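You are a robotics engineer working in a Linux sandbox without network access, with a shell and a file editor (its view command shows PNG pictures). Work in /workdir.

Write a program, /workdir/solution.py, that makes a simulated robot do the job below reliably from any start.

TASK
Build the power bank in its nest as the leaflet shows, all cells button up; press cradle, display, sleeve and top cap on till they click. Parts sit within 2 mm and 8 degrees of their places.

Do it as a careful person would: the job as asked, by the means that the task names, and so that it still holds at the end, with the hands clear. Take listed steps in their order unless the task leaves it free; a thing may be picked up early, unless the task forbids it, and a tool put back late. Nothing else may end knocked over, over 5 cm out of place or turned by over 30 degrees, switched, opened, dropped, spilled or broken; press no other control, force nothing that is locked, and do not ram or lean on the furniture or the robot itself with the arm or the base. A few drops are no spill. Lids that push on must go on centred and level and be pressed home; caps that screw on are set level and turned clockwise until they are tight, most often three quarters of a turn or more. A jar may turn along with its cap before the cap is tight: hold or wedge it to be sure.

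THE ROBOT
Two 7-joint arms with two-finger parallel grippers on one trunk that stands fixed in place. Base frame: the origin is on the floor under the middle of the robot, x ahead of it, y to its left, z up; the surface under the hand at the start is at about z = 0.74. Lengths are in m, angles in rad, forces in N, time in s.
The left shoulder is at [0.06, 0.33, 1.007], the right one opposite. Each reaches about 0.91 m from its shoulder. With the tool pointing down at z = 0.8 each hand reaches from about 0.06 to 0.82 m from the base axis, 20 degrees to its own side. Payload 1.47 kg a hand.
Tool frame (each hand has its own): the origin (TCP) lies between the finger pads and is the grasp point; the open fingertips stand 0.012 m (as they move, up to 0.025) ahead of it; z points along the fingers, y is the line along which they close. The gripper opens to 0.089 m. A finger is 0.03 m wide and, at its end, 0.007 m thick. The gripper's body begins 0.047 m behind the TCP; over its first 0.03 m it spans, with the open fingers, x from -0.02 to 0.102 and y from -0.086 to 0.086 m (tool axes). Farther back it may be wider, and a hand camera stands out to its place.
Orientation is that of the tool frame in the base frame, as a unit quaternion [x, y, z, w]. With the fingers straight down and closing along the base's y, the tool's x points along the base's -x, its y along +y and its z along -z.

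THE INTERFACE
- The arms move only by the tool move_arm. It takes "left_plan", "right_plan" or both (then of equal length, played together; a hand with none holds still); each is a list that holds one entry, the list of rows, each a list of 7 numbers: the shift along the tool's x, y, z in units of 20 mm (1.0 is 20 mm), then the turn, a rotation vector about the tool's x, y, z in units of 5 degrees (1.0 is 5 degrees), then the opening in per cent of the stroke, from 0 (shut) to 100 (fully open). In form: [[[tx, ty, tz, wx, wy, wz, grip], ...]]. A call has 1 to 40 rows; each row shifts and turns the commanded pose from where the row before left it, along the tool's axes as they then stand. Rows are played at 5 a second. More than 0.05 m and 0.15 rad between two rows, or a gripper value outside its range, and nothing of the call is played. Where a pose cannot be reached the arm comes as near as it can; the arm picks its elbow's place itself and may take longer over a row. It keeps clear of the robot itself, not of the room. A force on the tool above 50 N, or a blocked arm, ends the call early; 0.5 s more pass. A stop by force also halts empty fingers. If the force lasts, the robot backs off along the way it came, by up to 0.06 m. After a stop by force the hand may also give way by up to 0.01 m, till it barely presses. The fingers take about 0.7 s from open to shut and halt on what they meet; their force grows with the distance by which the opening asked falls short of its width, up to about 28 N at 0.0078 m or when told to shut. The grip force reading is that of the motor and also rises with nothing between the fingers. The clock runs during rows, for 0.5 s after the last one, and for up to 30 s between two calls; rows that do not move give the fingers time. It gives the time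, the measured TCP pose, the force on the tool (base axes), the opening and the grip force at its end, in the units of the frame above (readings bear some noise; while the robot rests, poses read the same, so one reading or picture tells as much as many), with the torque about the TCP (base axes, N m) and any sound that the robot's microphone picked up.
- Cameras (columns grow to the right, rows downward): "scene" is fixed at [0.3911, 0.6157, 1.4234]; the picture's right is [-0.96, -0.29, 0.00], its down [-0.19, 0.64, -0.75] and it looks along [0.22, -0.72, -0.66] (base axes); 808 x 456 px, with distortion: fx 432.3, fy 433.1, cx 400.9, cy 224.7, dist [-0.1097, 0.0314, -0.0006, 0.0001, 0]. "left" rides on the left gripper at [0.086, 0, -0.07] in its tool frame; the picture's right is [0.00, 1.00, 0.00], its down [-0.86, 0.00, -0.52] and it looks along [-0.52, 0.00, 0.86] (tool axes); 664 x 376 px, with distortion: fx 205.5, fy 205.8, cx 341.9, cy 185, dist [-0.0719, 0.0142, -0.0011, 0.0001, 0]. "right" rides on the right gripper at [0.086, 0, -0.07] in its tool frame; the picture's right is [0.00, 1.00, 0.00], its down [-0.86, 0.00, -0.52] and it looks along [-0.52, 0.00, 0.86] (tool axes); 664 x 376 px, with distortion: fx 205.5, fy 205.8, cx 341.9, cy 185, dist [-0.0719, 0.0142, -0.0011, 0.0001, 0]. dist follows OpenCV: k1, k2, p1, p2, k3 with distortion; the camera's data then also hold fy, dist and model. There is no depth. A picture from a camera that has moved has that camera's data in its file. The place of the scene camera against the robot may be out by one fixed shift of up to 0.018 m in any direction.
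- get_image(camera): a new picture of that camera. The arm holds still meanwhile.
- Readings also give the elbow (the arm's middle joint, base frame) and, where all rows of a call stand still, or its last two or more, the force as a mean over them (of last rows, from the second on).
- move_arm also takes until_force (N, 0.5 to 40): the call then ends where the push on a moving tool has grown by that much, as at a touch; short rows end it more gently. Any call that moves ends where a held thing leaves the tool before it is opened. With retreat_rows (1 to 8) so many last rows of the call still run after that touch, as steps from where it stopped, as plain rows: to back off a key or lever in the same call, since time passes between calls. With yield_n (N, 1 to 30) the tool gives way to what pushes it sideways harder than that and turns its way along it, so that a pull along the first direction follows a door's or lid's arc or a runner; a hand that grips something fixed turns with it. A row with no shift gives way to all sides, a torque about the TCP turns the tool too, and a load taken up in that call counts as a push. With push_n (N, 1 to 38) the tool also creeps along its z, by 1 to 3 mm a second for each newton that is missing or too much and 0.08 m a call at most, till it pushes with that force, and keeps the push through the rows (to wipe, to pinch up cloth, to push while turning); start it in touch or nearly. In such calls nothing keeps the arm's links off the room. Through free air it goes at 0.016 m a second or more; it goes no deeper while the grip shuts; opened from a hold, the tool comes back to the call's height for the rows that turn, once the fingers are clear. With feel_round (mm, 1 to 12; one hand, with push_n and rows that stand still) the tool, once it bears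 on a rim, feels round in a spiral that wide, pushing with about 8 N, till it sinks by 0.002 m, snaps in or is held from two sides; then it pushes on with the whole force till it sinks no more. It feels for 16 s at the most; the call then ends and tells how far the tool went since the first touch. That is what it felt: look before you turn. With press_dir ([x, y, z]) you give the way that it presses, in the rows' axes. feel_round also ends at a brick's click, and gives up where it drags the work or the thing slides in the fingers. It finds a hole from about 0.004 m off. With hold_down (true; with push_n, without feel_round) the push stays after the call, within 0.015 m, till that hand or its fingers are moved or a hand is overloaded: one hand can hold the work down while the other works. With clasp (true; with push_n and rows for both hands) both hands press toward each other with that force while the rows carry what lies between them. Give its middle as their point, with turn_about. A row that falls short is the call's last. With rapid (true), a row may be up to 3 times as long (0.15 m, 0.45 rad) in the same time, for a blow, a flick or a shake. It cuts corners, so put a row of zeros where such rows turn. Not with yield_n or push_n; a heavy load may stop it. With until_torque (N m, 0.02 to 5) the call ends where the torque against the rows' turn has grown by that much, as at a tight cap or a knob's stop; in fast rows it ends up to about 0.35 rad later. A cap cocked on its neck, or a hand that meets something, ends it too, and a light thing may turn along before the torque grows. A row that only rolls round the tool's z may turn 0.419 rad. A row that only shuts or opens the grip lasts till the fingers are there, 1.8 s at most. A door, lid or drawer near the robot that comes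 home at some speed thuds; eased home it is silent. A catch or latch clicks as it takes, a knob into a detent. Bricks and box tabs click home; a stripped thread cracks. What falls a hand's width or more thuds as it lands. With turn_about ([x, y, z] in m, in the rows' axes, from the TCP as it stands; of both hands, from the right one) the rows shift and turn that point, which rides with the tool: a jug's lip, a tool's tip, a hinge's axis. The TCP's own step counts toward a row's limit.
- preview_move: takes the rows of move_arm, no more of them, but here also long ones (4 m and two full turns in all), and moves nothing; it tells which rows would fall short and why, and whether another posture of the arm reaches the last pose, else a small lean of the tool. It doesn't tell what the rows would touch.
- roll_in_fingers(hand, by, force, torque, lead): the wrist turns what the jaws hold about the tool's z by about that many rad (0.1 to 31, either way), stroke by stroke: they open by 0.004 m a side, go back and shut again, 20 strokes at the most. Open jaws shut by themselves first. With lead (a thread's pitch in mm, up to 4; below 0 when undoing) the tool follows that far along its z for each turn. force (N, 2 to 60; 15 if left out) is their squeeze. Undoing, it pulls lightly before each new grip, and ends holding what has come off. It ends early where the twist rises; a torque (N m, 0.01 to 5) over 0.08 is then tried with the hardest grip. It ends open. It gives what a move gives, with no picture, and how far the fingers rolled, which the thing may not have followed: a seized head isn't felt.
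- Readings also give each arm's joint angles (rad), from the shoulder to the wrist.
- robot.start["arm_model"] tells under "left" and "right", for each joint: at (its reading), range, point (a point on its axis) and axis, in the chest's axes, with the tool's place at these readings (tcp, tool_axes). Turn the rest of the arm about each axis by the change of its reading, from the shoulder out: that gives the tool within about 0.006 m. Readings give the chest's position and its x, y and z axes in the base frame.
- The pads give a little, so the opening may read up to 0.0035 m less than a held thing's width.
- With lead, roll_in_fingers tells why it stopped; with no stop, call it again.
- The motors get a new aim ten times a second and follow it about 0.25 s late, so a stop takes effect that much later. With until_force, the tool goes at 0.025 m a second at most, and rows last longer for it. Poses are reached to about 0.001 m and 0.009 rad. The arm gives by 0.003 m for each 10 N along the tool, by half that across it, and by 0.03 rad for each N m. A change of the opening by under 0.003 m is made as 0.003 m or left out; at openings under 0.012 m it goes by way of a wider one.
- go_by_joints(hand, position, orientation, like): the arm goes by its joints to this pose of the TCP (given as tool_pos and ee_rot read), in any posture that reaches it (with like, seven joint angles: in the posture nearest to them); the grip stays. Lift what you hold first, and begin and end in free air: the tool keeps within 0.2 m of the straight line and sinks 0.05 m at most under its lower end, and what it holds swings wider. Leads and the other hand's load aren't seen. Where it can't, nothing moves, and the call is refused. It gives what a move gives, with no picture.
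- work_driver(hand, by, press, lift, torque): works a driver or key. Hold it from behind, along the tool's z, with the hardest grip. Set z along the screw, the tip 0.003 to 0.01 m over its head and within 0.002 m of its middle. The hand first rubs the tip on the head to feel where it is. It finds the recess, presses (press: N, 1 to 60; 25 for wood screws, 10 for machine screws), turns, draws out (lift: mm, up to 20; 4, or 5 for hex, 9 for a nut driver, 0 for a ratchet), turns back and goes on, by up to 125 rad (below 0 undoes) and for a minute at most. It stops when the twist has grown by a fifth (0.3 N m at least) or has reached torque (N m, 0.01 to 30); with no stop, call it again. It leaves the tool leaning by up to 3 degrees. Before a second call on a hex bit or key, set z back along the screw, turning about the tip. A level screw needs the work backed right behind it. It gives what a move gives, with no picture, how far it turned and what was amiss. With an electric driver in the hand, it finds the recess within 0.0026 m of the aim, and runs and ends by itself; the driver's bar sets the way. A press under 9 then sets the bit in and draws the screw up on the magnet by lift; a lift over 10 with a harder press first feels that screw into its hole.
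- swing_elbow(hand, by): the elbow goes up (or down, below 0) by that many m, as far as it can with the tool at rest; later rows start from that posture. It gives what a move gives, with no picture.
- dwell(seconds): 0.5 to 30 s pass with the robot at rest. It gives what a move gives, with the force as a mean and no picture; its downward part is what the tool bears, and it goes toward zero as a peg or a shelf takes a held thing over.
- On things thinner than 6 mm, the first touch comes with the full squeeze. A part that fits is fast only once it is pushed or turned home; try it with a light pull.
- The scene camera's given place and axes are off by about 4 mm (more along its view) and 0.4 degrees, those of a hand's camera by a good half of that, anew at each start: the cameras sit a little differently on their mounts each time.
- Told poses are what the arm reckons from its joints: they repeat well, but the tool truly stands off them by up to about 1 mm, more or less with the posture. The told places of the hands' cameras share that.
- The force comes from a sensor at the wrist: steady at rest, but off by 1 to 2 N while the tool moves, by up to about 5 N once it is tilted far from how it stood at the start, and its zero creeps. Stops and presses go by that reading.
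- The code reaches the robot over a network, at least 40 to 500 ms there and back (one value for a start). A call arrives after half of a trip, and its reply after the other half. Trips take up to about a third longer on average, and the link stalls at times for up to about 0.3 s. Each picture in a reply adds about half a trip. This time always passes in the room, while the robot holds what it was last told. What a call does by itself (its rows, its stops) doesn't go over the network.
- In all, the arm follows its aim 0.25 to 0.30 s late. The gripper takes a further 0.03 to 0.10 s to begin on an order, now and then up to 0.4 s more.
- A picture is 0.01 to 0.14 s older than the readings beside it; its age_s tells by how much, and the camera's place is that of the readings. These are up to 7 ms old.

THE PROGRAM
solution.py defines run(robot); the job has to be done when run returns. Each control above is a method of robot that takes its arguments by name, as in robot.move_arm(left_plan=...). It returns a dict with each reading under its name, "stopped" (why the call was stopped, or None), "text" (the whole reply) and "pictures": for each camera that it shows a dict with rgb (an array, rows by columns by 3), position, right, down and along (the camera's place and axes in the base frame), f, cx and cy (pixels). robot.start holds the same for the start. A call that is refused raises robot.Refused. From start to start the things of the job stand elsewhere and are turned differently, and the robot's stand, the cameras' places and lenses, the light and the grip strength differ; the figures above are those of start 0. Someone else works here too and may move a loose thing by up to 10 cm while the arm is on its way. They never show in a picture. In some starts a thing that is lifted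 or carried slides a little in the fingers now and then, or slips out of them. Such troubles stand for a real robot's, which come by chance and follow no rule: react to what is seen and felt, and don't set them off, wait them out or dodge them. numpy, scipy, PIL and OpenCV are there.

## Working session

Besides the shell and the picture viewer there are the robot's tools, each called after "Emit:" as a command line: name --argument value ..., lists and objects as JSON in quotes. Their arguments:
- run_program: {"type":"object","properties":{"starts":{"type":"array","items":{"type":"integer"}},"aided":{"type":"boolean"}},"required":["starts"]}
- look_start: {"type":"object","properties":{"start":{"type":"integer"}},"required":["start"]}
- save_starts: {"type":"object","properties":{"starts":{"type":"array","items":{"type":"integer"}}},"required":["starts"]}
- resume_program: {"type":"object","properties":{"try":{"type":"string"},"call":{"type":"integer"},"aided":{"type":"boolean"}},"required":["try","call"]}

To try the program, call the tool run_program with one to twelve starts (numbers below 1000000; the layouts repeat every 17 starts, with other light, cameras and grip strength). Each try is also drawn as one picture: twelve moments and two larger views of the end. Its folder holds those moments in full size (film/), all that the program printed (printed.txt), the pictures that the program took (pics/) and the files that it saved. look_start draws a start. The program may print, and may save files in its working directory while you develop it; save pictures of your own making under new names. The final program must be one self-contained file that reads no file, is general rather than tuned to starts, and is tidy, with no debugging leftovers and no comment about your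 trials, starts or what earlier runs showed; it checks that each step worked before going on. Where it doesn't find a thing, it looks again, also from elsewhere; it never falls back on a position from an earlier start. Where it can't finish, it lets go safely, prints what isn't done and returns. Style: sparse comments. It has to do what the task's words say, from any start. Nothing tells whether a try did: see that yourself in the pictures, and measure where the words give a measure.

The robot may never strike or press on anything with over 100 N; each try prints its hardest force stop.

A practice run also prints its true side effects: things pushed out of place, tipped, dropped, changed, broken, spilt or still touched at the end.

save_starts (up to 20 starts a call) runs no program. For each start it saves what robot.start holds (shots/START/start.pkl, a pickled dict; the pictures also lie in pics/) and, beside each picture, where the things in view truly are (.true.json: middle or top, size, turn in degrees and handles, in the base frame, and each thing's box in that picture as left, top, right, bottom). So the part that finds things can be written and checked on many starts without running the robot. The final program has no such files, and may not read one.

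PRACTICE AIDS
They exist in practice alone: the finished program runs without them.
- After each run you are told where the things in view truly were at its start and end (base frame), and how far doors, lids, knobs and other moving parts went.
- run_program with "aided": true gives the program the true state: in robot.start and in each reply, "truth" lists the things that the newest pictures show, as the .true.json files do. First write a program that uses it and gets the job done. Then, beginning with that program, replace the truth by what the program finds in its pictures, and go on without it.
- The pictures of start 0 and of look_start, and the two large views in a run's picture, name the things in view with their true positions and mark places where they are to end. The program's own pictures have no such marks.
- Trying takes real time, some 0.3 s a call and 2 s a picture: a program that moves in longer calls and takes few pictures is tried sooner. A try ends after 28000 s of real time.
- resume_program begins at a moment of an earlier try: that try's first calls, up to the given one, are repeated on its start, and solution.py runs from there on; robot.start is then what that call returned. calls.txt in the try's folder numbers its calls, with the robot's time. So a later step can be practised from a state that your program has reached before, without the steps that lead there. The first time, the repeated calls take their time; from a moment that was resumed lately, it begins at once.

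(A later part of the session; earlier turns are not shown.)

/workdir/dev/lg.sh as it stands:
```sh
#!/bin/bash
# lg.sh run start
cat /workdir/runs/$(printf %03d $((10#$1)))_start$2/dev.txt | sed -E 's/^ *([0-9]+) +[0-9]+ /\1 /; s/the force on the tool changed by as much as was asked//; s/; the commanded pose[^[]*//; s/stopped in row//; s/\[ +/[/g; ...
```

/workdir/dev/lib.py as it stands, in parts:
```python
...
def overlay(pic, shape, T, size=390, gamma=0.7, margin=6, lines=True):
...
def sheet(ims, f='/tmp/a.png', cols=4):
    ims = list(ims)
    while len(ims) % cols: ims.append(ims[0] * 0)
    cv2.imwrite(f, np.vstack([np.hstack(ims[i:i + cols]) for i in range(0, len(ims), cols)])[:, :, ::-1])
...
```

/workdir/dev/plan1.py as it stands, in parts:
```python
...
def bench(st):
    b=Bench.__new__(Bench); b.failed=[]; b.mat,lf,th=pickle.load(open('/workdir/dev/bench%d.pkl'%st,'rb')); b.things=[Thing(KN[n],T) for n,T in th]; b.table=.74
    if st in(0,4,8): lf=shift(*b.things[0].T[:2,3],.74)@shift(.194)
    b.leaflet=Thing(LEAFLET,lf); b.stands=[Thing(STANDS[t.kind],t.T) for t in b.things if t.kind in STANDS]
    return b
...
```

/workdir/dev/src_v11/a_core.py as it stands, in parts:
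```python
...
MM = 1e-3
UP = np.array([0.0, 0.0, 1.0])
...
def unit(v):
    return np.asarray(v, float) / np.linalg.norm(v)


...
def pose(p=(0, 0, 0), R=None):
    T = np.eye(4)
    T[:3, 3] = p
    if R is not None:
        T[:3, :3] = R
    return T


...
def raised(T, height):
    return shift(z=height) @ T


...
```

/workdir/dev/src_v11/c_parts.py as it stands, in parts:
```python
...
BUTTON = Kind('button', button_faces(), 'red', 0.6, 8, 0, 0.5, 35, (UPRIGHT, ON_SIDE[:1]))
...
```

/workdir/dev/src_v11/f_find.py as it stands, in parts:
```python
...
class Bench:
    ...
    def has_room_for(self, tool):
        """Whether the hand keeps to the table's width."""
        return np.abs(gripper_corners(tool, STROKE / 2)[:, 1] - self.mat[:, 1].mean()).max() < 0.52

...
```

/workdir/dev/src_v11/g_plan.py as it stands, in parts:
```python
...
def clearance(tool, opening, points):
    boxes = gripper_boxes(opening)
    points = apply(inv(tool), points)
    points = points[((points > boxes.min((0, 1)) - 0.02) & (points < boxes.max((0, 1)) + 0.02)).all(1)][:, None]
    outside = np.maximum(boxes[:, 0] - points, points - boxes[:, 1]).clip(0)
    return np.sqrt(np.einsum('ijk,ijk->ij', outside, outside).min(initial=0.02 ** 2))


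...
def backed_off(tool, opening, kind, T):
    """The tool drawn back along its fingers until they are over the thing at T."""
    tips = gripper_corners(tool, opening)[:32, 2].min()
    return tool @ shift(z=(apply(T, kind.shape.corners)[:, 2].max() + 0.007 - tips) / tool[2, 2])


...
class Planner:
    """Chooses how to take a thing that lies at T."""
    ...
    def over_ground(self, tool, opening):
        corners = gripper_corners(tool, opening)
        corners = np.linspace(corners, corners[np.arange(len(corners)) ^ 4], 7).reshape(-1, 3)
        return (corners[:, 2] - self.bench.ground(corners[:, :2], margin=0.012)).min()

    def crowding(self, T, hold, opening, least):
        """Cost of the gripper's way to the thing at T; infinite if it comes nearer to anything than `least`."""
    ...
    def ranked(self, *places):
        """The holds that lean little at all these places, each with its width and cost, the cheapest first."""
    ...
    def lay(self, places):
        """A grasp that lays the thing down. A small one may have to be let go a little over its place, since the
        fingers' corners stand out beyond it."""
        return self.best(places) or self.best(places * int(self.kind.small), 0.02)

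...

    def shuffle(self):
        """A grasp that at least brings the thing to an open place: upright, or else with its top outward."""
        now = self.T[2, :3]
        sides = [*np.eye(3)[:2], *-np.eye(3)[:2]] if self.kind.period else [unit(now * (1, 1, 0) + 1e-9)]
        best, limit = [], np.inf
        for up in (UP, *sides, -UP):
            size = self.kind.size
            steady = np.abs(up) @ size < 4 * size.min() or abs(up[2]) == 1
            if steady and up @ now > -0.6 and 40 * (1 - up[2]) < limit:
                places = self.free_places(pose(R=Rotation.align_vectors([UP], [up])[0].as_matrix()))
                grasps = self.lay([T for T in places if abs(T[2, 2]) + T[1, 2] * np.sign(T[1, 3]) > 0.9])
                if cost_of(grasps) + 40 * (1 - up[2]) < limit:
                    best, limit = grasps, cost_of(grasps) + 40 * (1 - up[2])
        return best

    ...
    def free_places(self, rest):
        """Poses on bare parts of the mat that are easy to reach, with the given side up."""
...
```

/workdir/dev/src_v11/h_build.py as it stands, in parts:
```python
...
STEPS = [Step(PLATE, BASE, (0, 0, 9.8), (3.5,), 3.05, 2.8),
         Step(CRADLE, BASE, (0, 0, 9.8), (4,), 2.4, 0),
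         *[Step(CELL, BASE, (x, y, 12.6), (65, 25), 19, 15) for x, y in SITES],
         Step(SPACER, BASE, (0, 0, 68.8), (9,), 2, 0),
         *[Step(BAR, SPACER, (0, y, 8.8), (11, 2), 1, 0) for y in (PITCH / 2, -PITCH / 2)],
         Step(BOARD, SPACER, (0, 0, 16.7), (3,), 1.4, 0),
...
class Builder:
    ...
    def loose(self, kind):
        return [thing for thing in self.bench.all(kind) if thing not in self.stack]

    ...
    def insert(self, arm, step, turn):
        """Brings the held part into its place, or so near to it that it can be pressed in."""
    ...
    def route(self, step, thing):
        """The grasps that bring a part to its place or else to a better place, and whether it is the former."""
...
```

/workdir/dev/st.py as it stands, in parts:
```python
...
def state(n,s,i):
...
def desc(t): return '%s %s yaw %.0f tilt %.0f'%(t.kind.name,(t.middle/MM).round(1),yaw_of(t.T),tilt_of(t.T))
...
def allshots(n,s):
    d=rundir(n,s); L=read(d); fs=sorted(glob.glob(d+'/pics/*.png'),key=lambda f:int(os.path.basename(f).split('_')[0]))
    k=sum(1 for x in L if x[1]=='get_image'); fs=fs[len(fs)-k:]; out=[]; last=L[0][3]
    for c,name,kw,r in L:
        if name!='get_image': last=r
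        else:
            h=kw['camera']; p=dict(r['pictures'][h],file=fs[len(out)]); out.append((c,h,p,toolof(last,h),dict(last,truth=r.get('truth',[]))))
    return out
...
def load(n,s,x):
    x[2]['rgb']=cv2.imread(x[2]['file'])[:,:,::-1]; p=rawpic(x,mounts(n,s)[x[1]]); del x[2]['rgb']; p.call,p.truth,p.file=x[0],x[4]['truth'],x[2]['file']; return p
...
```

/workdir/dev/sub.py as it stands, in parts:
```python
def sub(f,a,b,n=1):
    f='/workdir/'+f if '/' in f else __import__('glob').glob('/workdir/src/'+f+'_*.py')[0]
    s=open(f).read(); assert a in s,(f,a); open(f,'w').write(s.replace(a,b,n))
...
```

```bash
cd /workdir; cat > /tmp/h2.py <<'E'
import sys; sys.path.insert(0,'/workdir/dev')
from st import *
for c in (828,855):
    B=state(53,123,c); t,=B.loose(BUTTON); print(desc(t), B.bench.table, B.bench.mat, desc(B.bench.leaflet))
    P=Planner(B.bench,B.arms,t); places=P.free_places(np.eye(4))
    R=P.ranked(t.T,places[0]); print(len(R))
    n=0
    for h,w,cst in R:
        o=w+.005; tool=t.T@h
        if P.over_ground(tool,o)>.4*MM:
            away=backed_off(tool,o,BUTTON,t.T)
            print(round(cst,1),B.bench.has_room_for(away),[round(clearance(s,o,P.points)/MM,1) for s in (tool,away,raised(away,.025))],(away[:3,3]/MM).round(),P.crowding(t.T,h,o,1.5*MM))
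            n+=1
            if n>6: break
E
python3 /tmp/h2.py; grep -n "def has_room_for" -A8 src/f_find.py; grep -n "def ground" -A12 src/f_find.py; W=150 dev/lg.sh 53 123 | tail -150 | cut -c1-150 | grep -n -i "button\|grasp\|TROUB" | tail -60
```

```text
button [683.3 -94.5 750.6] yaw 19 tilt 90 0.7402906025931622 [[ 0.492 -0.422]
 [ 0.788  0.254]] leaflet [885.3 -84.  872. ] yaw 0 tilt 0
1074
12.0 True [np.float64(0.0), np.float64(0.0), np.float64(0.0)] [ 659. -103.  790.] inf
12.0 True [np.float64(0.0), np.float64(0.0), np.float64(0.0)] [ 660. -103.  790.] inf
12.0 True [np.float64(0.0), np.float64(0.0), np.float64(0.0)] [ 662. -102.  790.] inf
12.0 True [np.float64(0.0), np.float64(0.0), np.float64(0.0)] [ 663. -102.  790.] inf
13.7 True [np.float64(0.0), np.float64(0.0), np.float64(0.0)] [ 658. -104.  790.] inf
13.8 True [np.float64(0.0), np.float64(0.0), np.float64(0.0)] [ 659. -103.  790.] inf
13.8 True [np.float64(0.0), np.float64(0.0), np.float64(0.0)] [ 660. -103.  790.] inf
button [ 523.6 -110.4  750.6] yaw -27 tilt 90 0.7402906025931622 [[ 0.492 -0.422]
 [ 0.788  0.254]] leaflet [885.3 -84.  872. ] yaw 0 tilt 0
1074
12.0 True [np.float64(0.0), np.float64(0.0), np.float64(7.8)] [ 524. -136.  790.] inf
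12.0 True [np.float64(0.0), np.float64(0.0), np.float64(8.8)] [ 524. -135.  790.] inf
12.0 True [np.float64(0.0), np.float64(0.0), np.float64(9.8)] [ 524. -133.  790.] inf
12.0 True [np.float64(0.0), np.float64(0.0), np.float64(10.7)] [ 524. -132.  790.] inf
13.7 True [np.float64(0.0), np.float64(0.0), np.float64(6.9)] [ 524. -138.  790.] inf
13.8 True [np.float64(0.0), np.float64(0.0), np.float64(7.8)] [ 524. -136.  790.] inf
13.8 True [np.float64(0.0), np.float64(0.0), np.float64(8.8)] [ 524. -135.  790.] inf
326:    def has_room_for(self, tool):
327-        """Whether the hand keeps to the table's width."""
328-        return np.abs(gripper_corners(tool, STROKE / 2)[:, 1] - self.mat[:, 1].mean()).max() < 0.52
329-
330-    def all(self, kind):
331-        return [thing for thing in self.things if thing.kind is kind]
332-
333-    def around(self, point):
334-        return [other for other in self.things + self.stands if norm(other.middle - point) < 0.18] + [self.leaflet]
277:    def ground(self, xy, soft=1e-6, margin=0.0):
278-        inside = np.minimum(xy - self.mat[0], self.mat[1] - xy).min(-1) + margin
279-        return self.table + MAT * ramp(inside, -soft, soft)
280-
281:    def grounded(self, kind, T):
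282-        """T made level and put on the ground, or on a stand."""
283-        middle = apply(T, kind.shape.middle)
284-        level = levelled(pose(middle, T[:3, :3]), 60) @ pose(-kind.shape.middle)
285-        gap = apply(level, kind.shape.corners)[:, 2].min() - self.ground(middle[:2])
286-        near = not self.stands or any(norm((stand.middle - middle)[:2]) < 0.03 for stand in self.stands)
287-        return raised(level, STAND * (kind in STANDS and near and gap > STAND / 2) - gap)
288-
289-    def settled(self, kind, T):
290-        level = self.grounded(kind, T)
291-        change = offsets(inv(T) @ level)
292-        return level if norm(change[:3]) < 3.7 and norm(change[3:]) < 2.5 else T
293-
44:933 grasp right STAGE 1.7 [-22.11 0. 2.] 0 9
45:935 sight button 0.66 [0. -0.09 -0.97 -0.14 0. 0.] [523.56 -109.39 750.59] 90.0 1
48:942 in hand button [0.77 0.75 0.75 0.76 -0.53 -0.55 -0.52 -0.55] [-0.17 -0.04 -0.01 0. -0.01 0.01]
50:945 == STEP 15 button cpu 481
51:945 grasp right STAGE 1.7 [-22.11 0. 2.] 0 9
52:947 sight button 0.63 [0. -0.54 -1.27 0.72 0. -0.] [523.04 -109.1 750.59] 90.0 1
55:954 in hand button [0.78 0.78 -0.2 -0.23 -0.48 -0.5 -0.48 -0.5] SWUNG [-0.35 -0.04 -0.01 -0. -4.2 0.]
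57:957 == STEP 15 button cpu 511
58:957 grasp right STAGE 1.7 [-22.11 0. 2.] 0 9
59:959 sight button 0.7 [0. 0.38 -3.08 -0.69 0. 0.] [524.08 -107.28 750.59] 90.0 1
62:967 in hand button [0.77 0.75 -0.23 -0.24 -0.47 -0.49 -0.48 -0.49] [-0.49 -0.02 -0.04 -0. -0.06 0.01]
64:970 == STEP 15 button cpu 542
65:970 grasp right STAGE 1.7 [-22.11 0. 2.] 0 9
66:972 sight button 0.66 [0. -0.68 -1.89 -0.05 0. 0.] [522.96 -108.48 750.59] 90.0 1
69:979 in hand button [0.77 0.75 -0.23 -0.23 -0.46 -0.49 -0.46 -0.48] [-0.43 -0.03 -0.04 -0. -0.06 0.01]
71:982 == STEP 15 button cpu 572
72:982 grasp right STAGE 1.7 [-22.11 0. 2.] 0 9
73:984 sight button 0.63 [0. -0.63 -1.99 0.64 -0. 0.] [522.95 -108.38 750.59] 90.0 1
78:992 in hand button [0.78 0.76 0.76 -0.23 -0.49 -0.51 -0.48 -0.5] [-0.4 -0.05 -0.03 -0. -0.05 0.01]
80:995 == STEP 15 button cpu 609
81:995 grasp right STAGE 1.7 [-22.11 0. 2.] 0 9
82:997 sight button 0.66 [0. 0.85 -0.64 2.3 -0. 0.] [524.28 -109.72 750.59] 90.0 1
85:1007 in hand button [0.64 0.73 -0.24 -0.23 -0.45 -0.48 -0.45 -0.47] SWUNG [-0.34 -0.04 -0.01 -0. -5.77 0.]
87:1010 == STEP 15 button cpu 642
88:1010 grasp right STAGE 1.7 [-22.11 0. 2.] 0 9
89:1012 sight button 0.64 [0. -1.46 -1.35 -2.42 0. 0.] [522.39 -109.01 750.59] 90.0 1
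92:1019 in hand button [0.78 0.74 0.75 -0.24 -0.45 -0.47 -0.45 -0.47] [-0.24 -0.03 -0.01 -0. -0. 0.01]
94:1022 == STEP 15 button cpu 675
95:1022 grasp right STAGE 1.7 [-22.11 0. 2.] 0 9
96:1024 sight button 0.68 [0. 0.14 -1.34 -3.4 0. 0.] [524.08 -109.02 750.59] 90.0 1
99:1031 in hand button [0.79 0.77 0.75 -0.22 -0.5 -0.53 -0.5 -0.52] [-0.27 -0.06 -0.02 -0. -0.02 0.01]
101:1034 == STEP 15 button cpu 711
102:1034 grasp right STAGE 1.7 [-22.11 0. 2.] 0 9
103:1036 sight button 0.68 [0. -0.76 -2.13 -0.31 0. 0.] [522.9 -108.23 750.59] 90.0 1
106:1043 TROUBLE the button was missed
107:1078 HUNT button True 0.63 [523.82 -108.25 750.59] 90 [523.14 -108.33 750.6] 90.0
108:1078 == STEP 15 button cpu 748
109:1078 grasp left STAGE 2.8 [22.11 0. 6.] 0 9
110:1083 sight button 0.67 [-0. 0.02 0.13 -0.29 0. 0.] [523.1 -108.45 750.59] 90.0 1
113:1093 in hand button [0.82 0.79 0.8 0.77 0.77 0.76 -0.44 -0.46] [-0.15 0.01 -0.01 0. -0.01 -0.]
115:1096 == STEP 15 button cpu 781
116:1096 grasp right STAGE 2.1 [22.11 0. 6.] 0 9
117:1101 sight button 0.65 [-0. 0.43 0.37 -0.43 -0. -0.] [523.17 -50.73 750.59] 90.0 1
120:1108 in hand button [0.64 0.62 0.63 0.6 -0.6 -0.64 -0.6 -0.62] [-0.2 -0.03 -0.01 0. -0. -0.]
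122:1111 == STEP 15 button cpu 812
123:1111 grasp right STAGE 2.1 [22.11 0. 6.] 0 9
124:1113 sight button 0.64 [-0. 0.11 -0.13 -0.78 -0. -0.] [523.45 -30.24 750.59] 90.0 1
127:1120 in hand button [0.66 0.64 -0.33 -0.34 -0.61 -0.63 -0.6 -0.62] [-0.31 -0.01 -0.02 -0. -0.02 -0.]
129:1123 == STEP 15 button cpu 847
130:1123 grasp right STAGE 2.1 [22.11 0. 6.] 0 9
131:1125 sight button 0.64 [-0. 0.76 0.08 -0.44 -0. -0.] [522.84 -30.44 750.59] 90.0 1
134:1132 in hand button [0.68 0.66 0.66 0.63 -0.63 -0.65 -0.62 -0.65] [-0.19 -0.02 -0.01 -0. 0.01 -0.]
136:1135 == STEP 15 button cpu 875
137:1135 grasp right STAGE 2.1 [22.11 0. 6.] 0 9
138:1137 sight button 0.67 [-0. 1.36 -0.99 -1.27 -0. -0.] [522.16 -29.37 750.59] 90.0 1
141:1144 in hand button [0.65 0.63 0.63 0.6 -0.62 -0.65 -0.61 -0.64] [-0.06 -0.01 -0. -0. -0.01 -0.]
143:1147 == STEP 15 button cpu 902
144:1147 grasp right STAGE 2.1 [22.11 0. 6.] 0 9
145:1149 sight button 0.67 [-0. 0.36 -0.54 -0.25 -0. -0.] [523.25 -29.82 750.59] 90.0 1
148:1156 in hand button [0.26 0.23 -0.34 -0.37 0.37 0.34 0.34 0.32] SLID [0.01 -0.01 5.54 0. 0. -0.]
```

```bash
cd /workdir; grep -n -i "button" src/c_parts.py src/f_find.py src/d_vision.py; ls runs | tail -12; for s in 117 119 122 124; do echo == $s; W=130 dev/lg.sh 53 $s | grep -i "inspect button\|sight button\|HUNT button"; done; cat dev/lib.py | head -60
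```

```text
src/c_parts.py:80:def button_faces():
src/c_parts.py:81:    return prism(circle(0, 0, 4.25), 0, 10.1, 'button', facets=1)
src/c_parts.py:155:BUTTON = Kind('button', button_faces(), 'red', 0.6, 8, 0, 0.5, 35, (UPRIGHT, ON_SIDE[:1]))
src/c_parts.py:161:               BUTTON: [spin('z', yaw) @ spin('y', 90) for yaw in range(0, 180, 45)], SLEEVE: [spin('y', 90)]}
src/c_parts.py:162:KINDS = (NEST, RACK, CELL, BOARD, BAR, BUTTON, SPACER, PLATE, CRADLE, SLEEVE, CAP, DISPLAY)
src/f_find.py:43:        if self.kind in (CRADLE, BUTTON, SLEEVE) and self.T[:3, 2] @ (UP / 2 + sum(T[:3, 2] for T in poses[:1])) < 0:
src/f_find.py:304:        core = (kind.size / 2 - 2.6 * MM) * (1 if kind.period else (0.75, 0.75, 1)) * (kind in (CELL, DISPLAY, BUTTON))
src/d_vision.py:202:        # Only a cell's button end is grey, and only the display's face has digits.
src/d_vision.py:206:        # The button is red all over, and nothing else is.
src/d_vision.py:207:        if results and shape is BUTTON.shape:
src/d_vision.py:208:            flank, beside = self.colour('button:0'), np.concatenate([r['beside'] for r in results])
049_start82
050_start82
051_start82
052_start82
053_start117
053_start118
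053_start119
053_start120
053_start121
053_start122
053_start123
053_start124
== 117
1007 sight button 0.73 [1.1 0.49 -0. -0. 0. 0.] [727.21 67.21 751.26] 0.0 1
1048 HUNT button True 0.68 [727.41 67.45 750.15] 175 [726.92 67.11 751.26] 0.0
1051 sight button 0.71 [0.62 0.33 -0. -0. 0. 0.] [726.86 66.41 751.26] 0.0 1
1091 HUNT button True 0.71 [725.92 67.05 750.5] 178 [725.67 66.73 751.26] 0.0
1094 sight button 0.75 [0.16 0.24 -0. -0. 0. 0.] [725.86 66.51 751.26] 0.0 1
1110 inspect button 0.65 [-0.19 -0.17 -0.21 0.14 -0.26 0.] 0.59
== 119
697 sight button 0.71 [0.09 -0.18 -0.53 -0.05 -0.2 -0.] [785.96 185.07 750.25] 0.2 2
739 HUNT button True 0.7 [769.98 204.64 750.04] 90 [770.05 204.53 750.03] 90.0
745 sight button 0.69 [-0. 0.06 0.03 2.83 -0. 0.] [769.87 204.58 750.04] 90.0 2
761 sight button 0.5 [-13.89 -3.47 4.31 -2.86 89.61 2.84] [501.39 147.85 750.06] 89.6 1
767 sight button 0.6 [-0. -0.41 -0.3 -9.24 -0. -0.] [500.87 147.69 750.03] 90.0 2
783 sight button 0.27 [-0.73 10.45 -0. 0.07 -0.01 0.] [493.68 161.68 750.78] 0.1 1
817 HUNT button True 0.62 [421.31 184.59 744.04] 90 [421.14 184.61 744.03] 90.0
823 sight button 0.63 [-0. 0.03 -0.76 -3.09 0. 0.] [421.01 183.8 744.03] 90.0 2
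838 sight button 0.72 [-0.43 -0.46 -0. 0. 0. 0.] [502.9 157.69 750.78] 0.0 1
854 inspect button 0.66 [0.41 -0.24 -0.01 0.13 0.15 -0.] 0.66
== 122
1018 sight button 0.82 [0.64 -0.52 -0. 0. 0. 0.] [722.99 10.76 750.79] 0.0 1
1059 HUNT button True 0.64 [672.46 -56.5 751.45] 102 [672.89 -56.97 751.59] 78.7
1064 sight button 0.7 [1.18 -0.02 -0.05 0.43 0.43 -0.] [673.08 -56.99 750.38] 79.1 2
1079 sight button 0.68 [0. 0.26 -0.65 -0.69 -0. -0.] [543.96 -149.72 750.04] 90.0 1
1097 sight button 0.71 [0. -0.45 0.14 -2.94 -0. -0.] [553.45 -210.5 750.04] 90.0 2
1142 HUNT button True 0.52 [465.72 -99.84 750.07] 90 [466.01 -100.22 750.05] 90.0
1149 sight button 0.6 [0. -0.3 -0.31 2.46 0. -0.] [466.51 -99.88 750.04] 90.0 2
1167 sight button 0.4 [-7.21 -9.12 0. -0.3 0.17 0.] [482.31 -115.19 750.79] 0.3 1
1172 sight button 0.42 [-0.52 1.05 -0. -0. 0. -0.] [482.39 -114.02 750.79] 0.0 1
1209 HUNT button True 0.82 [474.37 -113.86 750.73] 180 [474.18 -114.07 750.79] 0.0
1212 sight button 0.84 [0.26 -0.38 -0. -0. -0. -0.] [474.2 -113.61 750.79] 0.0 1
1231 inspect button 0.67 [0.49 0.04 0.97 -0.13 -0.07 -0.] 0.66
== 124
681 sight button 0.78 [-0.66 0.56 -0. -0. -0. 0.] [699.46 206.98 750.86] 0.0 1
725 HUNT button True 0.66 [642.39 132.84 752.12] 85 [641.98 132.76 750.11] 90.0
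728 sight button 0.69 [0. -0.13 0.21 0.32 0. -0.] [641.73 132.84 750.11] 90.0 1
746 sight button 0.71 [0. 0.3 0.67 1.66 0. -0.] [553.49 190.31 750.11] 90.0 1
762 sight button 0.79 [-0.65 0.31 -0. 0. 0. 0.] [623.68 129.49 750.86] 0.0 1
779 inspect button 0.72 [-0.09 -0.34 -0.58 0.14 0.29 -0.] 0.67
import glob, json, sys, time, pickle, os
os.environ.setdefault('OPENBLAS_NUM_THREADS', '1')
for _f in sorted(glob.glob('/workdir/src/*.py')): exec(compile(open(_f).read(), _f, 'exec'))
def log(*a, quiet=False):
    if not quiet or os.environ.get('V'): print(*a)
np.set_printoptions(precision=3, suppress=True, linewidth=220)
cv2.setNumThreads(1)
from rec import read
def told(p):
    U, _, Vt = np.linalg.svd(np.array([p['right'], p['down'], p['along']]).T)
    return pose(p['position'], U @ Vt)
def rundir(n, s=None): return glob.glob('/workdir/runs/%03d_%s' % (n, '*' if s is None else 'start%d' % s))[0]
def shots(n, s=None):
    """[(call, hand, data, tool pose, reply)] of a logged run"""
    d = rundir(n, s); L = read(d); fs = [f for f in sorted(glob.glob(d + '/pics/*.png'), key=lambda f: int(os.path.basename(f).split('_')[0]))]
    k = sum(1 for x in L if x[1] == 'get_image'); fs = fs[len(fs) - k:]
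    out = []; last = L[0][3]
    for c, name, kw, r in L:
        if 'left_tool_pos' in r: last = r
        if name == 'get_image':
            h = kw['camera']; p = dict(r['pictures'][h]); p['file'] = fs[len(out)]; p['rgb'] = cv2.imread(p['file'])[:, :, ::-1]
            out.append((c, h, p, pose(last[h + '_tool_pos'], Rotation.from_quat(last[h + '_ee_rot']).as_matrix()) if h != 'scene' else None, last))
    return out
def six(T): return np.r_[T[:3, 3] * 1e3, np.degrees(rotvec(T))].round(2)
def overlay(pic, shape, T, size=390, gamma=0.7, margin=6, lines=True):
    w = Window(pic, shape, T, 1.0, margin); z = size / max(w.width, w.height)
    w = Window(pic, shape, T, z, int(margin * z))
    im = (255 * (w.image.clip(0, 255) / 255) ** (gamma / GAMMA)).astype(np.uint8)
    idx, _ = rasterize(apply(w.view @ T, shape.quads), w.focal, w.cx - .5, w.cy - .5, w.width, w.height)
    g = np.r_[shape.group, -1][idx]; e = np.zeros(g.shape, bool); e[:, :-1] |= g[:, 1:] != g[:, :-1]; e[:-1] |= g[1:] != g[:-1]
    if lines: im[e] = 0.4 * im[e] + 0.6 * np.array([255, 0, 255])
    out = np.zeros((size, size, 3), np.uint8); im = im[:size, :size]; out[:im.shape[0], :im.shape[1]] = im
    return out
def sheet(ims, f='/tmp/a.png', cols=4):
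    ims = list(ims)
    while len(ims) % cols: ims.append(ims[0] * 0)
    cv2.imwrite(f, np.vstack([np.hstack(ims[i:i + cols]) for i in range(0, len(ims), cols)])[:, :, ::-1])
def tune(fn, obs, names, iters=6, leeway=(3, 3, 3, 3, 3, 3), fixed={}):
    """fit the dimensions of fn jointly with one pose per picture"""
    import inspect
    P = {k: v.default for k, v in inspect.signature(fn).parameters.items()}; P.update(fixed)
    obs = [[p, T, T] for p, T in obs]
    for it in range(iters):
        sh = Shape(fn(**P)); n = len(sh.shades)
        alts = [[Shape(fn(**{**P, k: P[k] + s * 0.2})) for s in (-1, 1)] for k in names]
        H = np.eye(len(names)) * 3.0; g = np.zeros(len(names)); sc = []
        for o in obs:
            m = fit(sh, o[1], [o[0]], leeway, zooms=(0.5, 1.0) if it == 0 else (1.0,)); o[1] = T = m.T; sc.append(m.score)
            w = Window(o[0], sh, T); r = w.compare(sh, T, False)
            share = w.coverage(w.render(sh, T)[0], n + 2); body = share[..., :n].sum(2) > .5
            around = (w.valid & ~grow(body, 2)).astype(np.float32)[..., None] + 1e-4
            ground = blur(w.image * around, 2.) / blur(around, 2.); used = w.valid & grow(body, 5); gate = used[..., None].astype(np.float32)
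            gain = ((blur(w.image.mean(2), 1.5)[used, None].clip(0) + 1.5) / 255) ** (1 / GAMMA - 1) / GAMMA
            def res(s, T):
                a = blur(w.coverage(w.render(s, T)[0], n + 2), .6); d = (w.image - a[..., :n] @ (255 * (r['colours'] / 255) ** GAMMA) - a[..., n:n + 1] * ground) * gate
                return ((blur(d, .6) - .85 * blur(d, 2.5))[used] * gain).ravel()
            r0 = res(sh, T); wt = 1 / (1 + r0 ** 2 / (9 * np.median(r0 ** 2) + 30))
            J = [(res(b, T) - res(a, T)) / 0.4 for a, b in alts]
            for i in range(6):
                d = np.eye(6)[i] * (0.2e-3 if i < 3 else np.radians(.4))
```

```bash
cd /workdir; cat > /tmp/b.py <<'E'
import sys; sys.path.insert(0,'/workdir/dev')
from st import *
ims=[]
for s,calls in ((124,(681,762,728,746)),(122,(1018,1212,1079,1149)),(119,(697,838,745,823))):
    S=allshots(53,s)
    for c in calls:
        x=[x for x in S if x[0]<=c][-1]
        p=load(53,s,x); t=[t for t in p.truth if 'button' in t['name']]
        if not t: print('none',s,c); continue
        print(s,c,x[0],{k:v for k,v in t[0].items() if k not in('box',)})
        T=pose(np.array(t[0]['centre'])-(0,0,.005))
        ims.append(overlay(p,BUTTON.shape,T,size=300,lines=False))
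sheet(ims)
E
python3 /tmp/b.py
```

```text
124 681 681 {'name': 'power button cap', 'centre': [0.7, 0.206, 0.751], 'size': [0.009, 0.009, 0.01], 'yaw': 96.0, 'tilt': 0, 'foot_top_z': [0.746, 0.756]}
124 762 762 {'name': 'power button cap', 'centre': [0.624, 0.129, 0.751], 'size': [0.009, 0.009, 0.01], 'yaw': 171.0, 'tilt': 180, 'foot_top_z': [0.746, 0.756]}
124 728 728 {'name': 'power button cap', 'centre': [0.642, 0.132, 0.751], 'size': [0.009, 0.009, 0.01], 'yaw': 107.0, 'tilt': 90, 'foot_top_z': [0.745, 0.756]}
124 746 746 {'name': 'power button cap', 'centre': [0.554, 0.189, 0.75], 'size': [0.009, 0.009, 0.01], 'yaw': 0.0, 'tilt': 90, 'foot_top_z': [0.745, 0.756]}
122 1018 1018 {'name': 'power button cap', 'centre': [0.723, 0.01, 0.751], 'size': [0.009, 0.009, 0.01], 'yaw': 56.0, 'tilt': 0, 'foot_top_z': [0.746, 0.756]}
122 1212 1212 {'name': 'power button cap', 'centre': [0.474, -0.114, 0.751], 'size': [0.009, 0.009, 0.01], 'yaw': -125.0, 'tilt': 180, 'foot_top_z': [0.746, 0.756]}
122 1079 1079 {'name': 'power button cap', 'centre': [0.544, -0.15, 0.75], 'size': [0.009, 0.009, 0.01], 'yaw': 0.0, 'tilt': 90, 'foot_top_z': [0.745, 0.756]}
122 1149 1149 {'name': 'power button cap', 'centre': [0.466, -0.101, 0.751], 'size': [0.009, 0.009, 0.01], 'yaw': -116.0, 'tilt': 90, 'foot_top_z': [0.746, 0.755]}
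119 697 697 {'name': 'power button cap', 'centre': [0.786, 0.185, 0.751], 'size': [0.009, 0.009, 0.01], 'yaw': -137.0, 'tilt': 0, 'foot_top_z': [0.746, 0.756]}
119 838 838 {'name': 'power button cap', 'centre': [0.503, 0.158, 0.751], 'size': [0.009, 0.009, 0.01], 'yaw': -53.0, 'tilt': 180, 'foot_top_z': [0.746, 0.756]}
119 745 745 {'name': 'power button cap', 'centre': [0.77, 0.205, 0.751], 'size': [0.009, 0.009, 0.01], 'yaw': 155.0, 'tilt': 90, 'foot_top_z': [0.744, 0.757]}
119 823 823 {'name': 'power button cap', 'centre': [0.421, 0.185, 0.745], 'size': [0.009, 0.009, 0.01], 'yaw': -33.0, 'tilt': 90, 'foot_top_z': [0.739, 0.75]}
```

View /tmp/a.png

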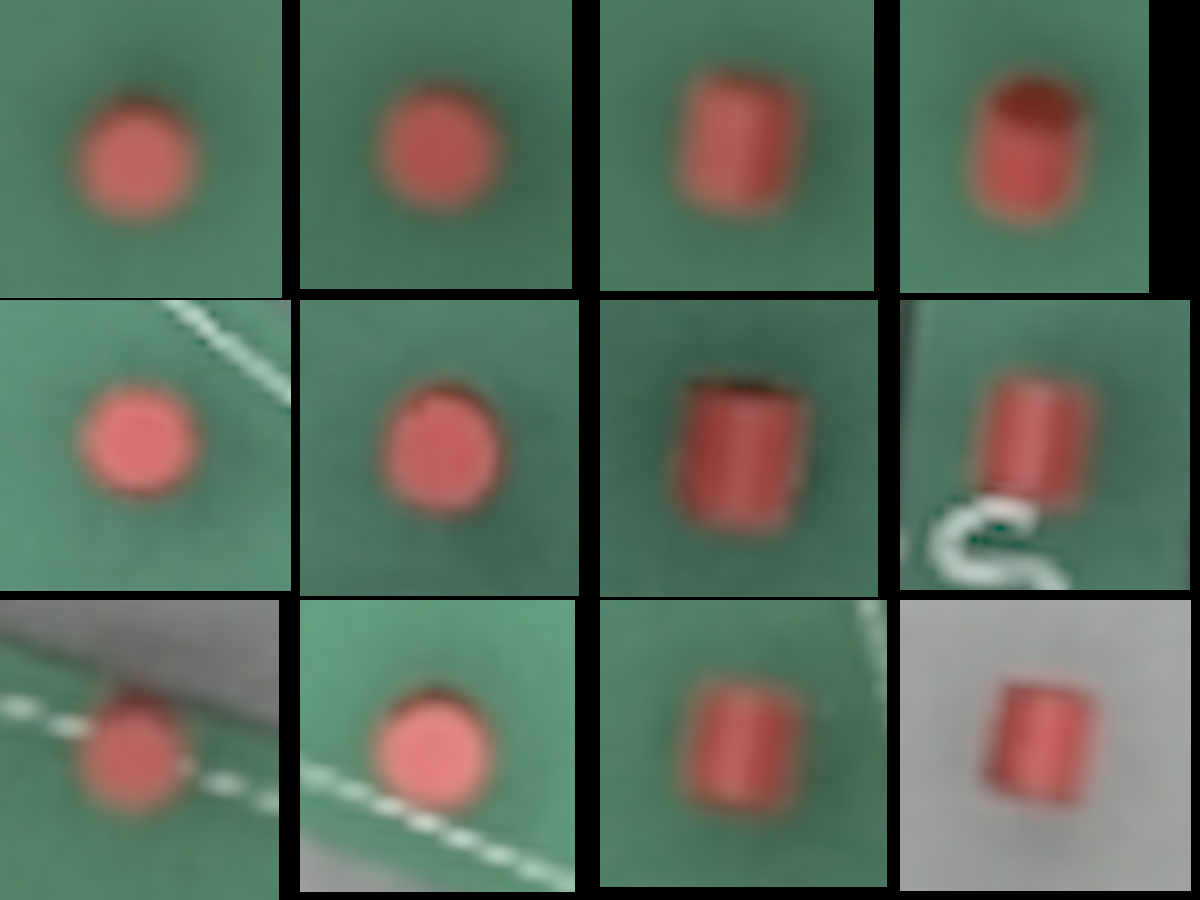

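```bash
cd /workdir; cat dev/sub.py; python3 - <<'E'
import sys; sys.path.insert(0,'/workdir/dev')
from sub import *
sub('g','''        """A grasp that at least brings the thing to an open place: upright, or else with its top outward."""''','''        """A grasp that at least brings the thing to an open place: upright, or else where it can be stood up next."""''')
sub('g','''                grasps = self.lay([T for T in places if abs(T[2, 2]) + T[1, 2] * np.sign(T[1, 3]) > 0.9])
''','''                grasps = self.lay(places if up[2] else self.handiest(places))
''')
sub('g','''    def shuffle(self):
''','''    def handiest(self, places):
        """Of places where the thing lies on its side, a few with its top outward and room for a slanting hand."""
        places, upright = sorted(places, key=lambda T: -T[1, 2] * np.sign(T[1, 3])), self.free_places(np.eye(4))
        roomy = (T for T in places[:28] if Planner(self.bench, self.arms, self.thing, T).lay(upright[:12]))
        return list(itertools.islice(roomy, 3 * self.kind.small)) or places[:4]

    def shuffle(self):
''')
E
cat > /tmp/h.py <<'E'
import sys; sys.path.insert(0,'/workdir/dev')
from st import *
for c in (828,855,945,1111):
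    B=state(53,123,c); t,=B.loose(BUTTON); print(desc(t), t.T[:3,2].round(2), len(B.bench.failed))
    step=STEPS[15]
    for k in range(3):
        t0=time.time(); g,d=B.route(step,t)
        print('  ',d,[(x.arm.hand,round(x.cost,1),(x.hold[:3,3]/MM).round(),(x.goal[:3,3]/MM).round(),x.goal[:3,2].round(2)) for x in g],round(time.time()-t0,1))
        if d or not g: break
        t.T=g[-1].goal
E
python3 /tmp/h.py
```

```text
def sub(f,a,b,n=1):
    f='/workdir/'+f if '/' in f else __import__('glob').glob('/workdir/src/'+f+'_*.py')[0]
    s=open(f).read(); assert a in s,(f,a); open(f,'w').write(s.replace(a,b,n))
def between(f,a,b,new):
    f='/workdir/'+f if '/' in f else __import__('glob').glob('/workdir/src/'+f+'_*.py')[0]
    s=open(f).read(); i=s.index(a); j=s.index(b,i) if b else len(s); open(f,'w').write(s[:i]+new+s[j:])
button [683.3 -94.5 750.6] yaw 19 tilt 90 [-0.94 -0.33 -0.  ] 1
   False [('right', np.float64(2.7), array([-22.,   0.,   2.]), array([ 526., -106.,  751.]), array([-0.5 , -0.87,  0.  ]))] 26.1
   False [('right', np.float64(3.2), array([-22.,   0.,  -6.]), array([ 526., -106.,  751.]), array([-0.5 , -0.87,  0.  ]))] 28.7
   False [('right', np.float64(3.2), array([-22.,   0.,  -6.]), array([ 526., -106.,  751.]), array([-0.5 , -0.87,  0.  ]))] 29.5
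button [ 523.6 -110.4  750.6] yaw -27 tilt 90 [-0. -1.  0.] 1
   False [('right', np.float64(1.6), array([-22.,   0.,   2.]), array([ 526., -106.,  751.]), array([-0.5 , -0.87,  0.  ]))] 32.5
   False [('right', np.float64(3.2), array([-22.,   0.,  -6.]), array([ 526., -106.,  751.]), array([-0.5 , -0.87,  0.  ]))] 29.8
   False [('right', np.float64(3.2), array([-22.,   0.,  -6.]), array([ 526., -106.,  751.]), array([-0.5 , -0.87,  0.  ]))] 28.1
button [ 523.6 -110.4  750.6] yaw -6 tilt 90 [-0. -1.  0.] 1
   False [('right', np.float64(1.6), array([-22.,   0.,   2.]), array([ 526., -106.,  751.]), array([-0.5 , -0.87,  0.  ]))] 28.0
   False [('right', np.float64(3.2), array([-22.,   0.,  -6.]), array([ 526., -106.,  751.]), array([-0.5 , -0.87,  0.  ]))] 26.8
   False [('right', np.float64(3.2), array([-22.,   0.,  -6.]), array([ 526., -106.,  751.]), array([-0.5 , -0.87,  0.  ]))] 28.3
button [523.6 -30.4 750.6] yaw 27 tilt 90 [ 0. -1.  0.] 2
   False [('right', np.float64(1.8), array([22.,  0.,  6.]), array([526., -86., 751.]), array([-0.5 , -0.87,  0.  ]))] 30.0
   False [('right', np.float64(1.5), array([22.,  0.,  6.]), array([526., -96., 751.]), array([-0.5 , -0.87,  0.  ]))] 31.6
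   False [('right', np.float64(1.7), array([22.,  0.,  2.]), array([ 526., -106.,  751.]), array([-0.5 , -0.87,  0.  ]))] 27.7
```

```bash
cd /workdir; cat > /tmp/h2.py <<'E'
import sys; sys.path.insert(0,'/workdir/dev')
from st import *
B=state(53,123,855); t,=B.loose(BUTTON); step=STEPS[15]
P=Planner(B.bench,B.arms,t); up=unit(t.T[2,:3]*(1,1,0)+1e-9)
places=P.free_places(pose(R=Rotation.align_vectors([UP], [up])[0].as_matrix())); upright=P.free_places(np.eye(4))
for T in sorted(places, key=lambda T: -T[1, 2] * np.sign(T[1, 3]))[:28]:
    t0=time.time(); Q=Planner(B.bench,B.arms,t,T); g=Q.lay(upright[:12]); t1=time.time(); g2=Q.lay(Q.free_places(np.eye(4)))
    print((T[:3,3]/MM).round(1),T[:3,2].round(2),[(x.arm.hand,round(float(x.cost),1)) for x in g+g2],round(t1-t0,1))
E
python3 /tmp/h2.py
```

```text
[523.6 -45.3 750.6] [-0. -1.  0.] [] 1.4
[ 523.6 -105.3  750.6] [-0. -1.  0.] [] 0.9
[613.6  24.6 750.6] [0. 1. 0.] [('left', 18.7), ('left', 18.5)] 1.0
[603.6  84.6 750.6] [0. 1. 0.] [('left', 18.7), ('left', 18.2)] 1.2
[616.2  25.3 750.6] [-0.5   0.87  0.  ] [('left', 18.8), ('left', 18.6)] 1.6
[606.2  85.3 750.6] [-0.5   0.87  0.  ] [('left', 18.8), ('left', 18.3)] 1.1
[521.1 -46.  750.6] [ 0.5  -0.87  0.  ] [] 1.3
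[ 521.1 -106.   750.6] [ 0.5  -0.87  0.  ] [] 1.2
[611.1  25.3 750.6] [0.5  0.87 0.  ] [('left', 18.8), ('left', 18.6)] 1.0
[601.1  85.3 750.6] [0.5  0.87 0.  ] [('left', 18.9), ('left', 18.4)] 1.1
[526.2 -46.  750.6] [-0.5  -0.87  0.  ] [('left', 24.4), ('left', 24.0)] 1.6
[ 526.2 -106.   750.6] [-0.5  -0.87  0.  ] [] 1.2
[519.3 -47.8 750.6] [ 0.87 -0.5   0.  ] [] 1.3
[ 519.3 -107.8  750.6] [ 0.87 -0.5   0.  ] [] 1.3
[618.   27.1 750.6] [-0.87  0.5   0.  ] [('right', 19.1), ('right', 19.0)] 1.7
[608.   87.1 750.6] [-0.87  0.5   0.  ] [('right', 19.2), ('right', 19.3)] 1.4
[528.  -47.8 750.6] [-0.87 -0.5   0.  ] [('left', 19.6), ('left', 19.5)] 1.6
[ 528.  -107.8  750.6] [-0.87 -0.5   0.  ] [] 1.3
[609.3  27.1 750.6] [0.87 0.5  0.  ] [] 0.3
[599.3  87.1 750.6] [0.87 0.5  0.  ] [('left', 22.7), ('left', 22.3)] 0.6
[618.7  29.6 750.6] [-1.  0.  0.] [('right', 18.9), ('right', 18.8)] 1.9
[608.7  89.6 750.6] [-1.  0.  0.] [('right', 19.0), ('left', 18.6)] 1.8
[518.6 -50.4 750.6] [ 1. -0.  0.] [] 0.7
[ 518.6 -110.4  750.6] [ 1. -0.  0.] [] 0.7
[608.6  29.6 750.6] [ 1. -0.  0.] [] 0.1
[598.6  89.6 750.6] [ 1. -0.  0.] [] 0.1
[528.7 -50.4 750.6] [-1.  0.  0.] [('right', 19.0), ('right', 18.9)] 2.0
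[ 528.7 -110.4  750.6] [-1.  0.  0.] [('right', 19.4), ('right', 19.2)] 2.1
```

```bash
cd /workdir; python3 - <<'E'
import sys; sys.path.insert(0,'/workdir/dev')
from sub import *
sub('g','''places if up[2] else self.handiest(places))''','''places if abs(up[2]) == 1 else self.handiest(places))''')
E
python3 /tmp/h.py
```

```text
button [683.3 -94.5 750.6] yaw 19 tilt 90 [-0.94 -0.33 -0.  ] 1
   False [('right', np.float64(4.6), array([-22.,   0.,   2.]), array([604.,  85., 751.]), array([0., 1., 0.]))] 41.0
   False [('left', np.float64(18.2), array([-24.,   0.,  17.]), array([503., 109., 746.]), array([0., 0., 1.]))] 6.0
   True [('right', np.float64(1.7), array([-8.,  0., 28.]), array([ 620., -114.,  833.]), array([0., 0., 1.]))] 3.2
button [ 523.6 -110.4  750.6] yaw -27 tilt 90 [-0. -1.  0.] 1
   False [('right', np.float64(2.9), array([-22.,   0.,   2.]), array([614.,  25., 751.]), array([0., 1., 0.]))] 47.7
   False [('left', np.float64(18.5), array([-24.,   0.,  17.]), array([603.,  89., 746.]), array([0., 0., 1.]))] 6.2
   True [('right', np.float64(1.6), array([-6., -6., 28.]), array([ 620., -114.,  833.]), array([0., 0., 1.]))] 3.6
button [ 523.6 -110.4  750.6] yaw -6 tilt 90 [-0. -1.  0.] 1
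   False [('right', np.float64(2.9), array([-22.,   0.,   2.]), array([614.,  25., 751.]), array([0., 1., 0.]))] 46.3
   False [('left', np.float64(18.5), array([-24.,   0.,  17.]), array([603.,  89., 746.]), array([0., 0., 1.]))] 6.5
   True [('right', np.float64(1.6), array([-6., -6., 28.]), array([ 620., -114.,  833.]), array([0., 0., 1.]))] 3.8
button [523.6 -30.4 750.6] yaw 27 tilt 90 [ 0. -1.  0.] 2
   False [('right', np.float64(2.0), array([22.,  0.,  6.]), array([526., -26., 751.]), array([-0.5 , -0.87,  0.  ]))] 46.4
   False [('right', np.float64(20.1), array([24.,  0., 17.]), array([523., -91., 746.]), array([0., 0., 1.]))] 6.3
   True [('right', np.float64(1.5), array([ 8.,  0., 28.]), array([ 620., -114.,  833.]), array([0., 0., 1.]))] 3.4
```

```bash
cd /workdir; cat dev/mk.sh dev/lg.sh; for s in 117 118 119 120 121 122 123 124; do echo == $s; grep -h "TROUBLE" runs/053_start$s/*.txt | sort -n | uniq | cut -c1-70 | tr '\n' ';'; echo; done; ls runs/053_start117 | grep -v state
```

```text
#!/bin/bash
# mk.sh ["run_startS:call ..."] [extra.py]
cd /workdir; cat src/*.py dev/hdr.py > solution.py
echo "STATE = '${1:-}'.split()" >> solution.py
[ -n "$2" ] && cat $2 >> solution.py
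python3 -c "import solution" && rm -rf __pycache__
#!/bin/bash
# lg.sh run start
cat /workdir/runs/$(printf %03d $((10#$1)))_start$2/dev.txt | sed -E 's/^ *([0-9]+) +[0-9]+ /\1 /; s/the force on the tool changed by as much as was asked//; s/; the commanded pose[^[]*//; s/stopped in row//; s/\[ +/[/g; s/ +\]/]/g' | tr -s ' ' | cut -c1-${W:-150}
== 117
  57   102 TROUBLE TESTDROP contact plate [554. 137. 836.]; 101   194 TROUBLE the contact plate was missed; 419   684 TROUBLE the contact plate is not home; 469   762 TROUBLE TESTDROP cradle [587. 153. 846.]; 696  1117 TROUBLE TESTDROP spacer [712. 144. 854.]; 760  1219 TROUBLE TESTDROP contact bar [569. 171. 873.]; 805  1286 TROUBLE the contact bar was missed; 886  1432 TROUBLE TESTDROP charging board [581. 193. 880.]; 948  1536 TROUBLE TESTDROP display [611. 184. 882.];1014  1632 TROUBLE TESTDROP button [727.  67. 869.];1057  1699 TROUBLE the button slipped out of the fingers;1122  1807 TROUBLE TESTDROP sleeve [465.  13. 895.];1170  1891 TROUBLE the sleeve slipped out of the fingers;1308  2165 TROUBLE TESTDROP top cap [544.  66. 884.];1370  2278 TROUBLE the top cap slipped out of the fingers;
== 118
  54    97 TROUBLE TESTDROP contact plate [544. 196. 836.]; 115   182 TROUBLE TESTDROP cradle [619. 196. 846.]; 181   280 TROUBLE the cell slipped out of the fingers; 312   482 TROUBLE the cell slipped out of the fingers; 461   746 TROUBLE TESTDROP spacer [687. 105. 859.]; 526   843 TROUBLE TESTDROP contact bar [579. 321. 859.]; 589   935 TROUBLE the contact bar slipped out of the fingers; 651  1041 TROUBLE TESTDROP charging board [640. 261. 872.]; 719  1144 TROUBLE TESTDROP display [694. 360. 872.]; 783  1233 TROUBLE TESTDROP button [629. 126. 884.]; 836  1309 TROUBLE the button is not home; 879  1373 TROUBLE TESTDROP sleeve [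 538. -232.  888.]; 967  1549 TROUBLE TESTDROP top cap [534.  41. 871.];
== 119
  55   113 TROUBLE TESTDROP contact plate [592.  46. 835.]; 101   219 TROUBLE the contact plate was missed; 178   355 TROUBLE TESTDROP cradle [620.  95. 845.]; 405   718 TROUBLE TESTDROP spacer [692.  52. 855.]; 465   828 TROUBLE TESTDROP contact bar [599. 143. 865.]; 548   996 TROUBLE TESTDROP charging board [636. 130. 875.]; 614  1118 TROUBLE TESTDROP display [594. 143. 876.]; 705  1277 TROUBLE TESTDROP button [720. 119. 868.]; 783  1428 TROUBLE the button is not where it was seen; 867  1588 TROUBLE TESTDROP sleeve [454. -31. 910.]; 957  1764 TROUBLE TESTDROP top cap [ 508. -277.  869.];
== 120
  54    99 TROUBLE TESTDROP contact plate [495. 145. 835.]; 114   194 TROUBLE TESTDROP cradle [649. 159. 845.]; 354   552 TROUBLE TESTDROP spacer [590.  71. 871.]; 418   673 TROUBLE TESTDROP contact bar [529. 270. 858.]; 503   829 TROUBLE TESTDROP charging board [585. 171. 876.]; 572   957 TROUBLE TESTDROP display [624. 273. 873.]; 715  1225 TROUBLE TESTDROP button [604.  83. 883.]; 782  1339 TROUBLE TESTDROP sleeve [ 465. -103.  906.]; 933  1622 TROUBLE TESTDROP top cap [505. -70. 878.];
== 121
  55    97 TROUBLE TESTDROP contact plate [495. 145. 836.]; 121   190 TROUBLE TESTDROP cradle [570.  85. 845.]; 353   534 TROUBLE the spacer has moved; 399   603 TROUBLE TESTDROP spacer [587. 113. 861.]; 462   718 TROUBLE TESTDROP contact bar [557. 169. 867.]; 548   874 TROUBLE TESTDROP charging board [595. 239. 868.]; 613   981 TROUBLE TESTDROP display [561. 249. 875.]; 750  1222 TROUBLE TESTDROP button [700. 188. 869.]; 817  1330 TROUBLE TESTDROP sleeve [454. -69. 908.]; 918  1520 TROUBLE TESTDROP top cap [344.  68. 870.];
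== 122
  54   133 TROUBLE TESTDROP contact plate [531.  47. 834.]; 138   329 TROUBLE the contact plate is not where it was slid to; 250   616 TROUBLE the contact plate slipped out of the fingers; 310   772 TROUBLE TESTDROP cradle [630. -84. 845.]; 381   933 TROUBLE the cell slipped out of the fingers; 425  1024 TROUBLE the cell slipped out of the fingers; 522  1225 TROUBLE the cell slipped out of the fingers; 682  1559 TROUBLE TESTDROP spacer [650.  95. 853.]; 743  1686 TROUBLE TESTDROP contact bar [530. 221. 859.]; 818  1857 TROUBLE the contact bar was missed; 891  2018 TROUBLE TESTDROP charging board [587. 138. 872.]; 958  2167 TROUBLE TESTDROP display [658. 215. 873.];1025  2297 TROUBLE TESTDROP button [618. -80. 873.];1107  2532 TROUBLE the button slipped out of the fingers;1174  2692 TROUBLE the button has moved;1245  2845 TROUBLE TESTDROP sleeve [ 448. -157.  894.];1382  3220 TROUBLE TESTDROP top cap [ 517. -129.  869.];
== 123
  56   123 TROUBLE TESTDROP contact plate [594. -74. 836.]; 100   221 TROUBLE the contact plate was missed; 165   357 TROUBLE TESTDROP cradle [636.  37. 845.]; 321   669 TROUBLE the cell slipped out of the fingers; 449   924 TROUBLE TESTDROP spacer [704.  79. 857.]; 514  1047 TROUBLE TESTDROP contact bar [613.  49. 863.]; 605  1228 TROUBLE TESTDROP charging board [645. 138. 868.]; 685  1386 TROUBLE TESTDROP display [595.  17. 881.]; 730  1473 TROUBLE the display slipped out of the fingers; 794  1591 TROUBLE TESTDROP button [666. -69. 875.];1043  2557 TROUBLE the button was missed;
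== 124
  54   120 TROUBLE TESTDROP contact plate [506. 134. 835.]; 116   236 TROUBLE TESTDROP cradle [570.  84. 845.]; 337   666 TROUBLE TESTDROP spacer [653. 120. 854.]; 399   784 TROUBLE TESTDROP contact bar [536. 249. 861.]; 550  1086 TROUBLE TESTDROP charging board [585. 171. 875.]; 618  1239 TROUBLE TESTDROP display [723. 284. 868.]; 691  1394 TROUBLE TESTDROP button [606.  97. 883.]; 797  1652 TROUBLE TESTDROP sleeve [437. -62. 904.]; 957  2016 TROUBLE TESTDROP top cap [525.  61. 881.];
calls.txt
dev.txt
film
film.png
first.pkl
log.pkl
obs.pkl
pics
printed.txt
quiet.txt
solution.py
```

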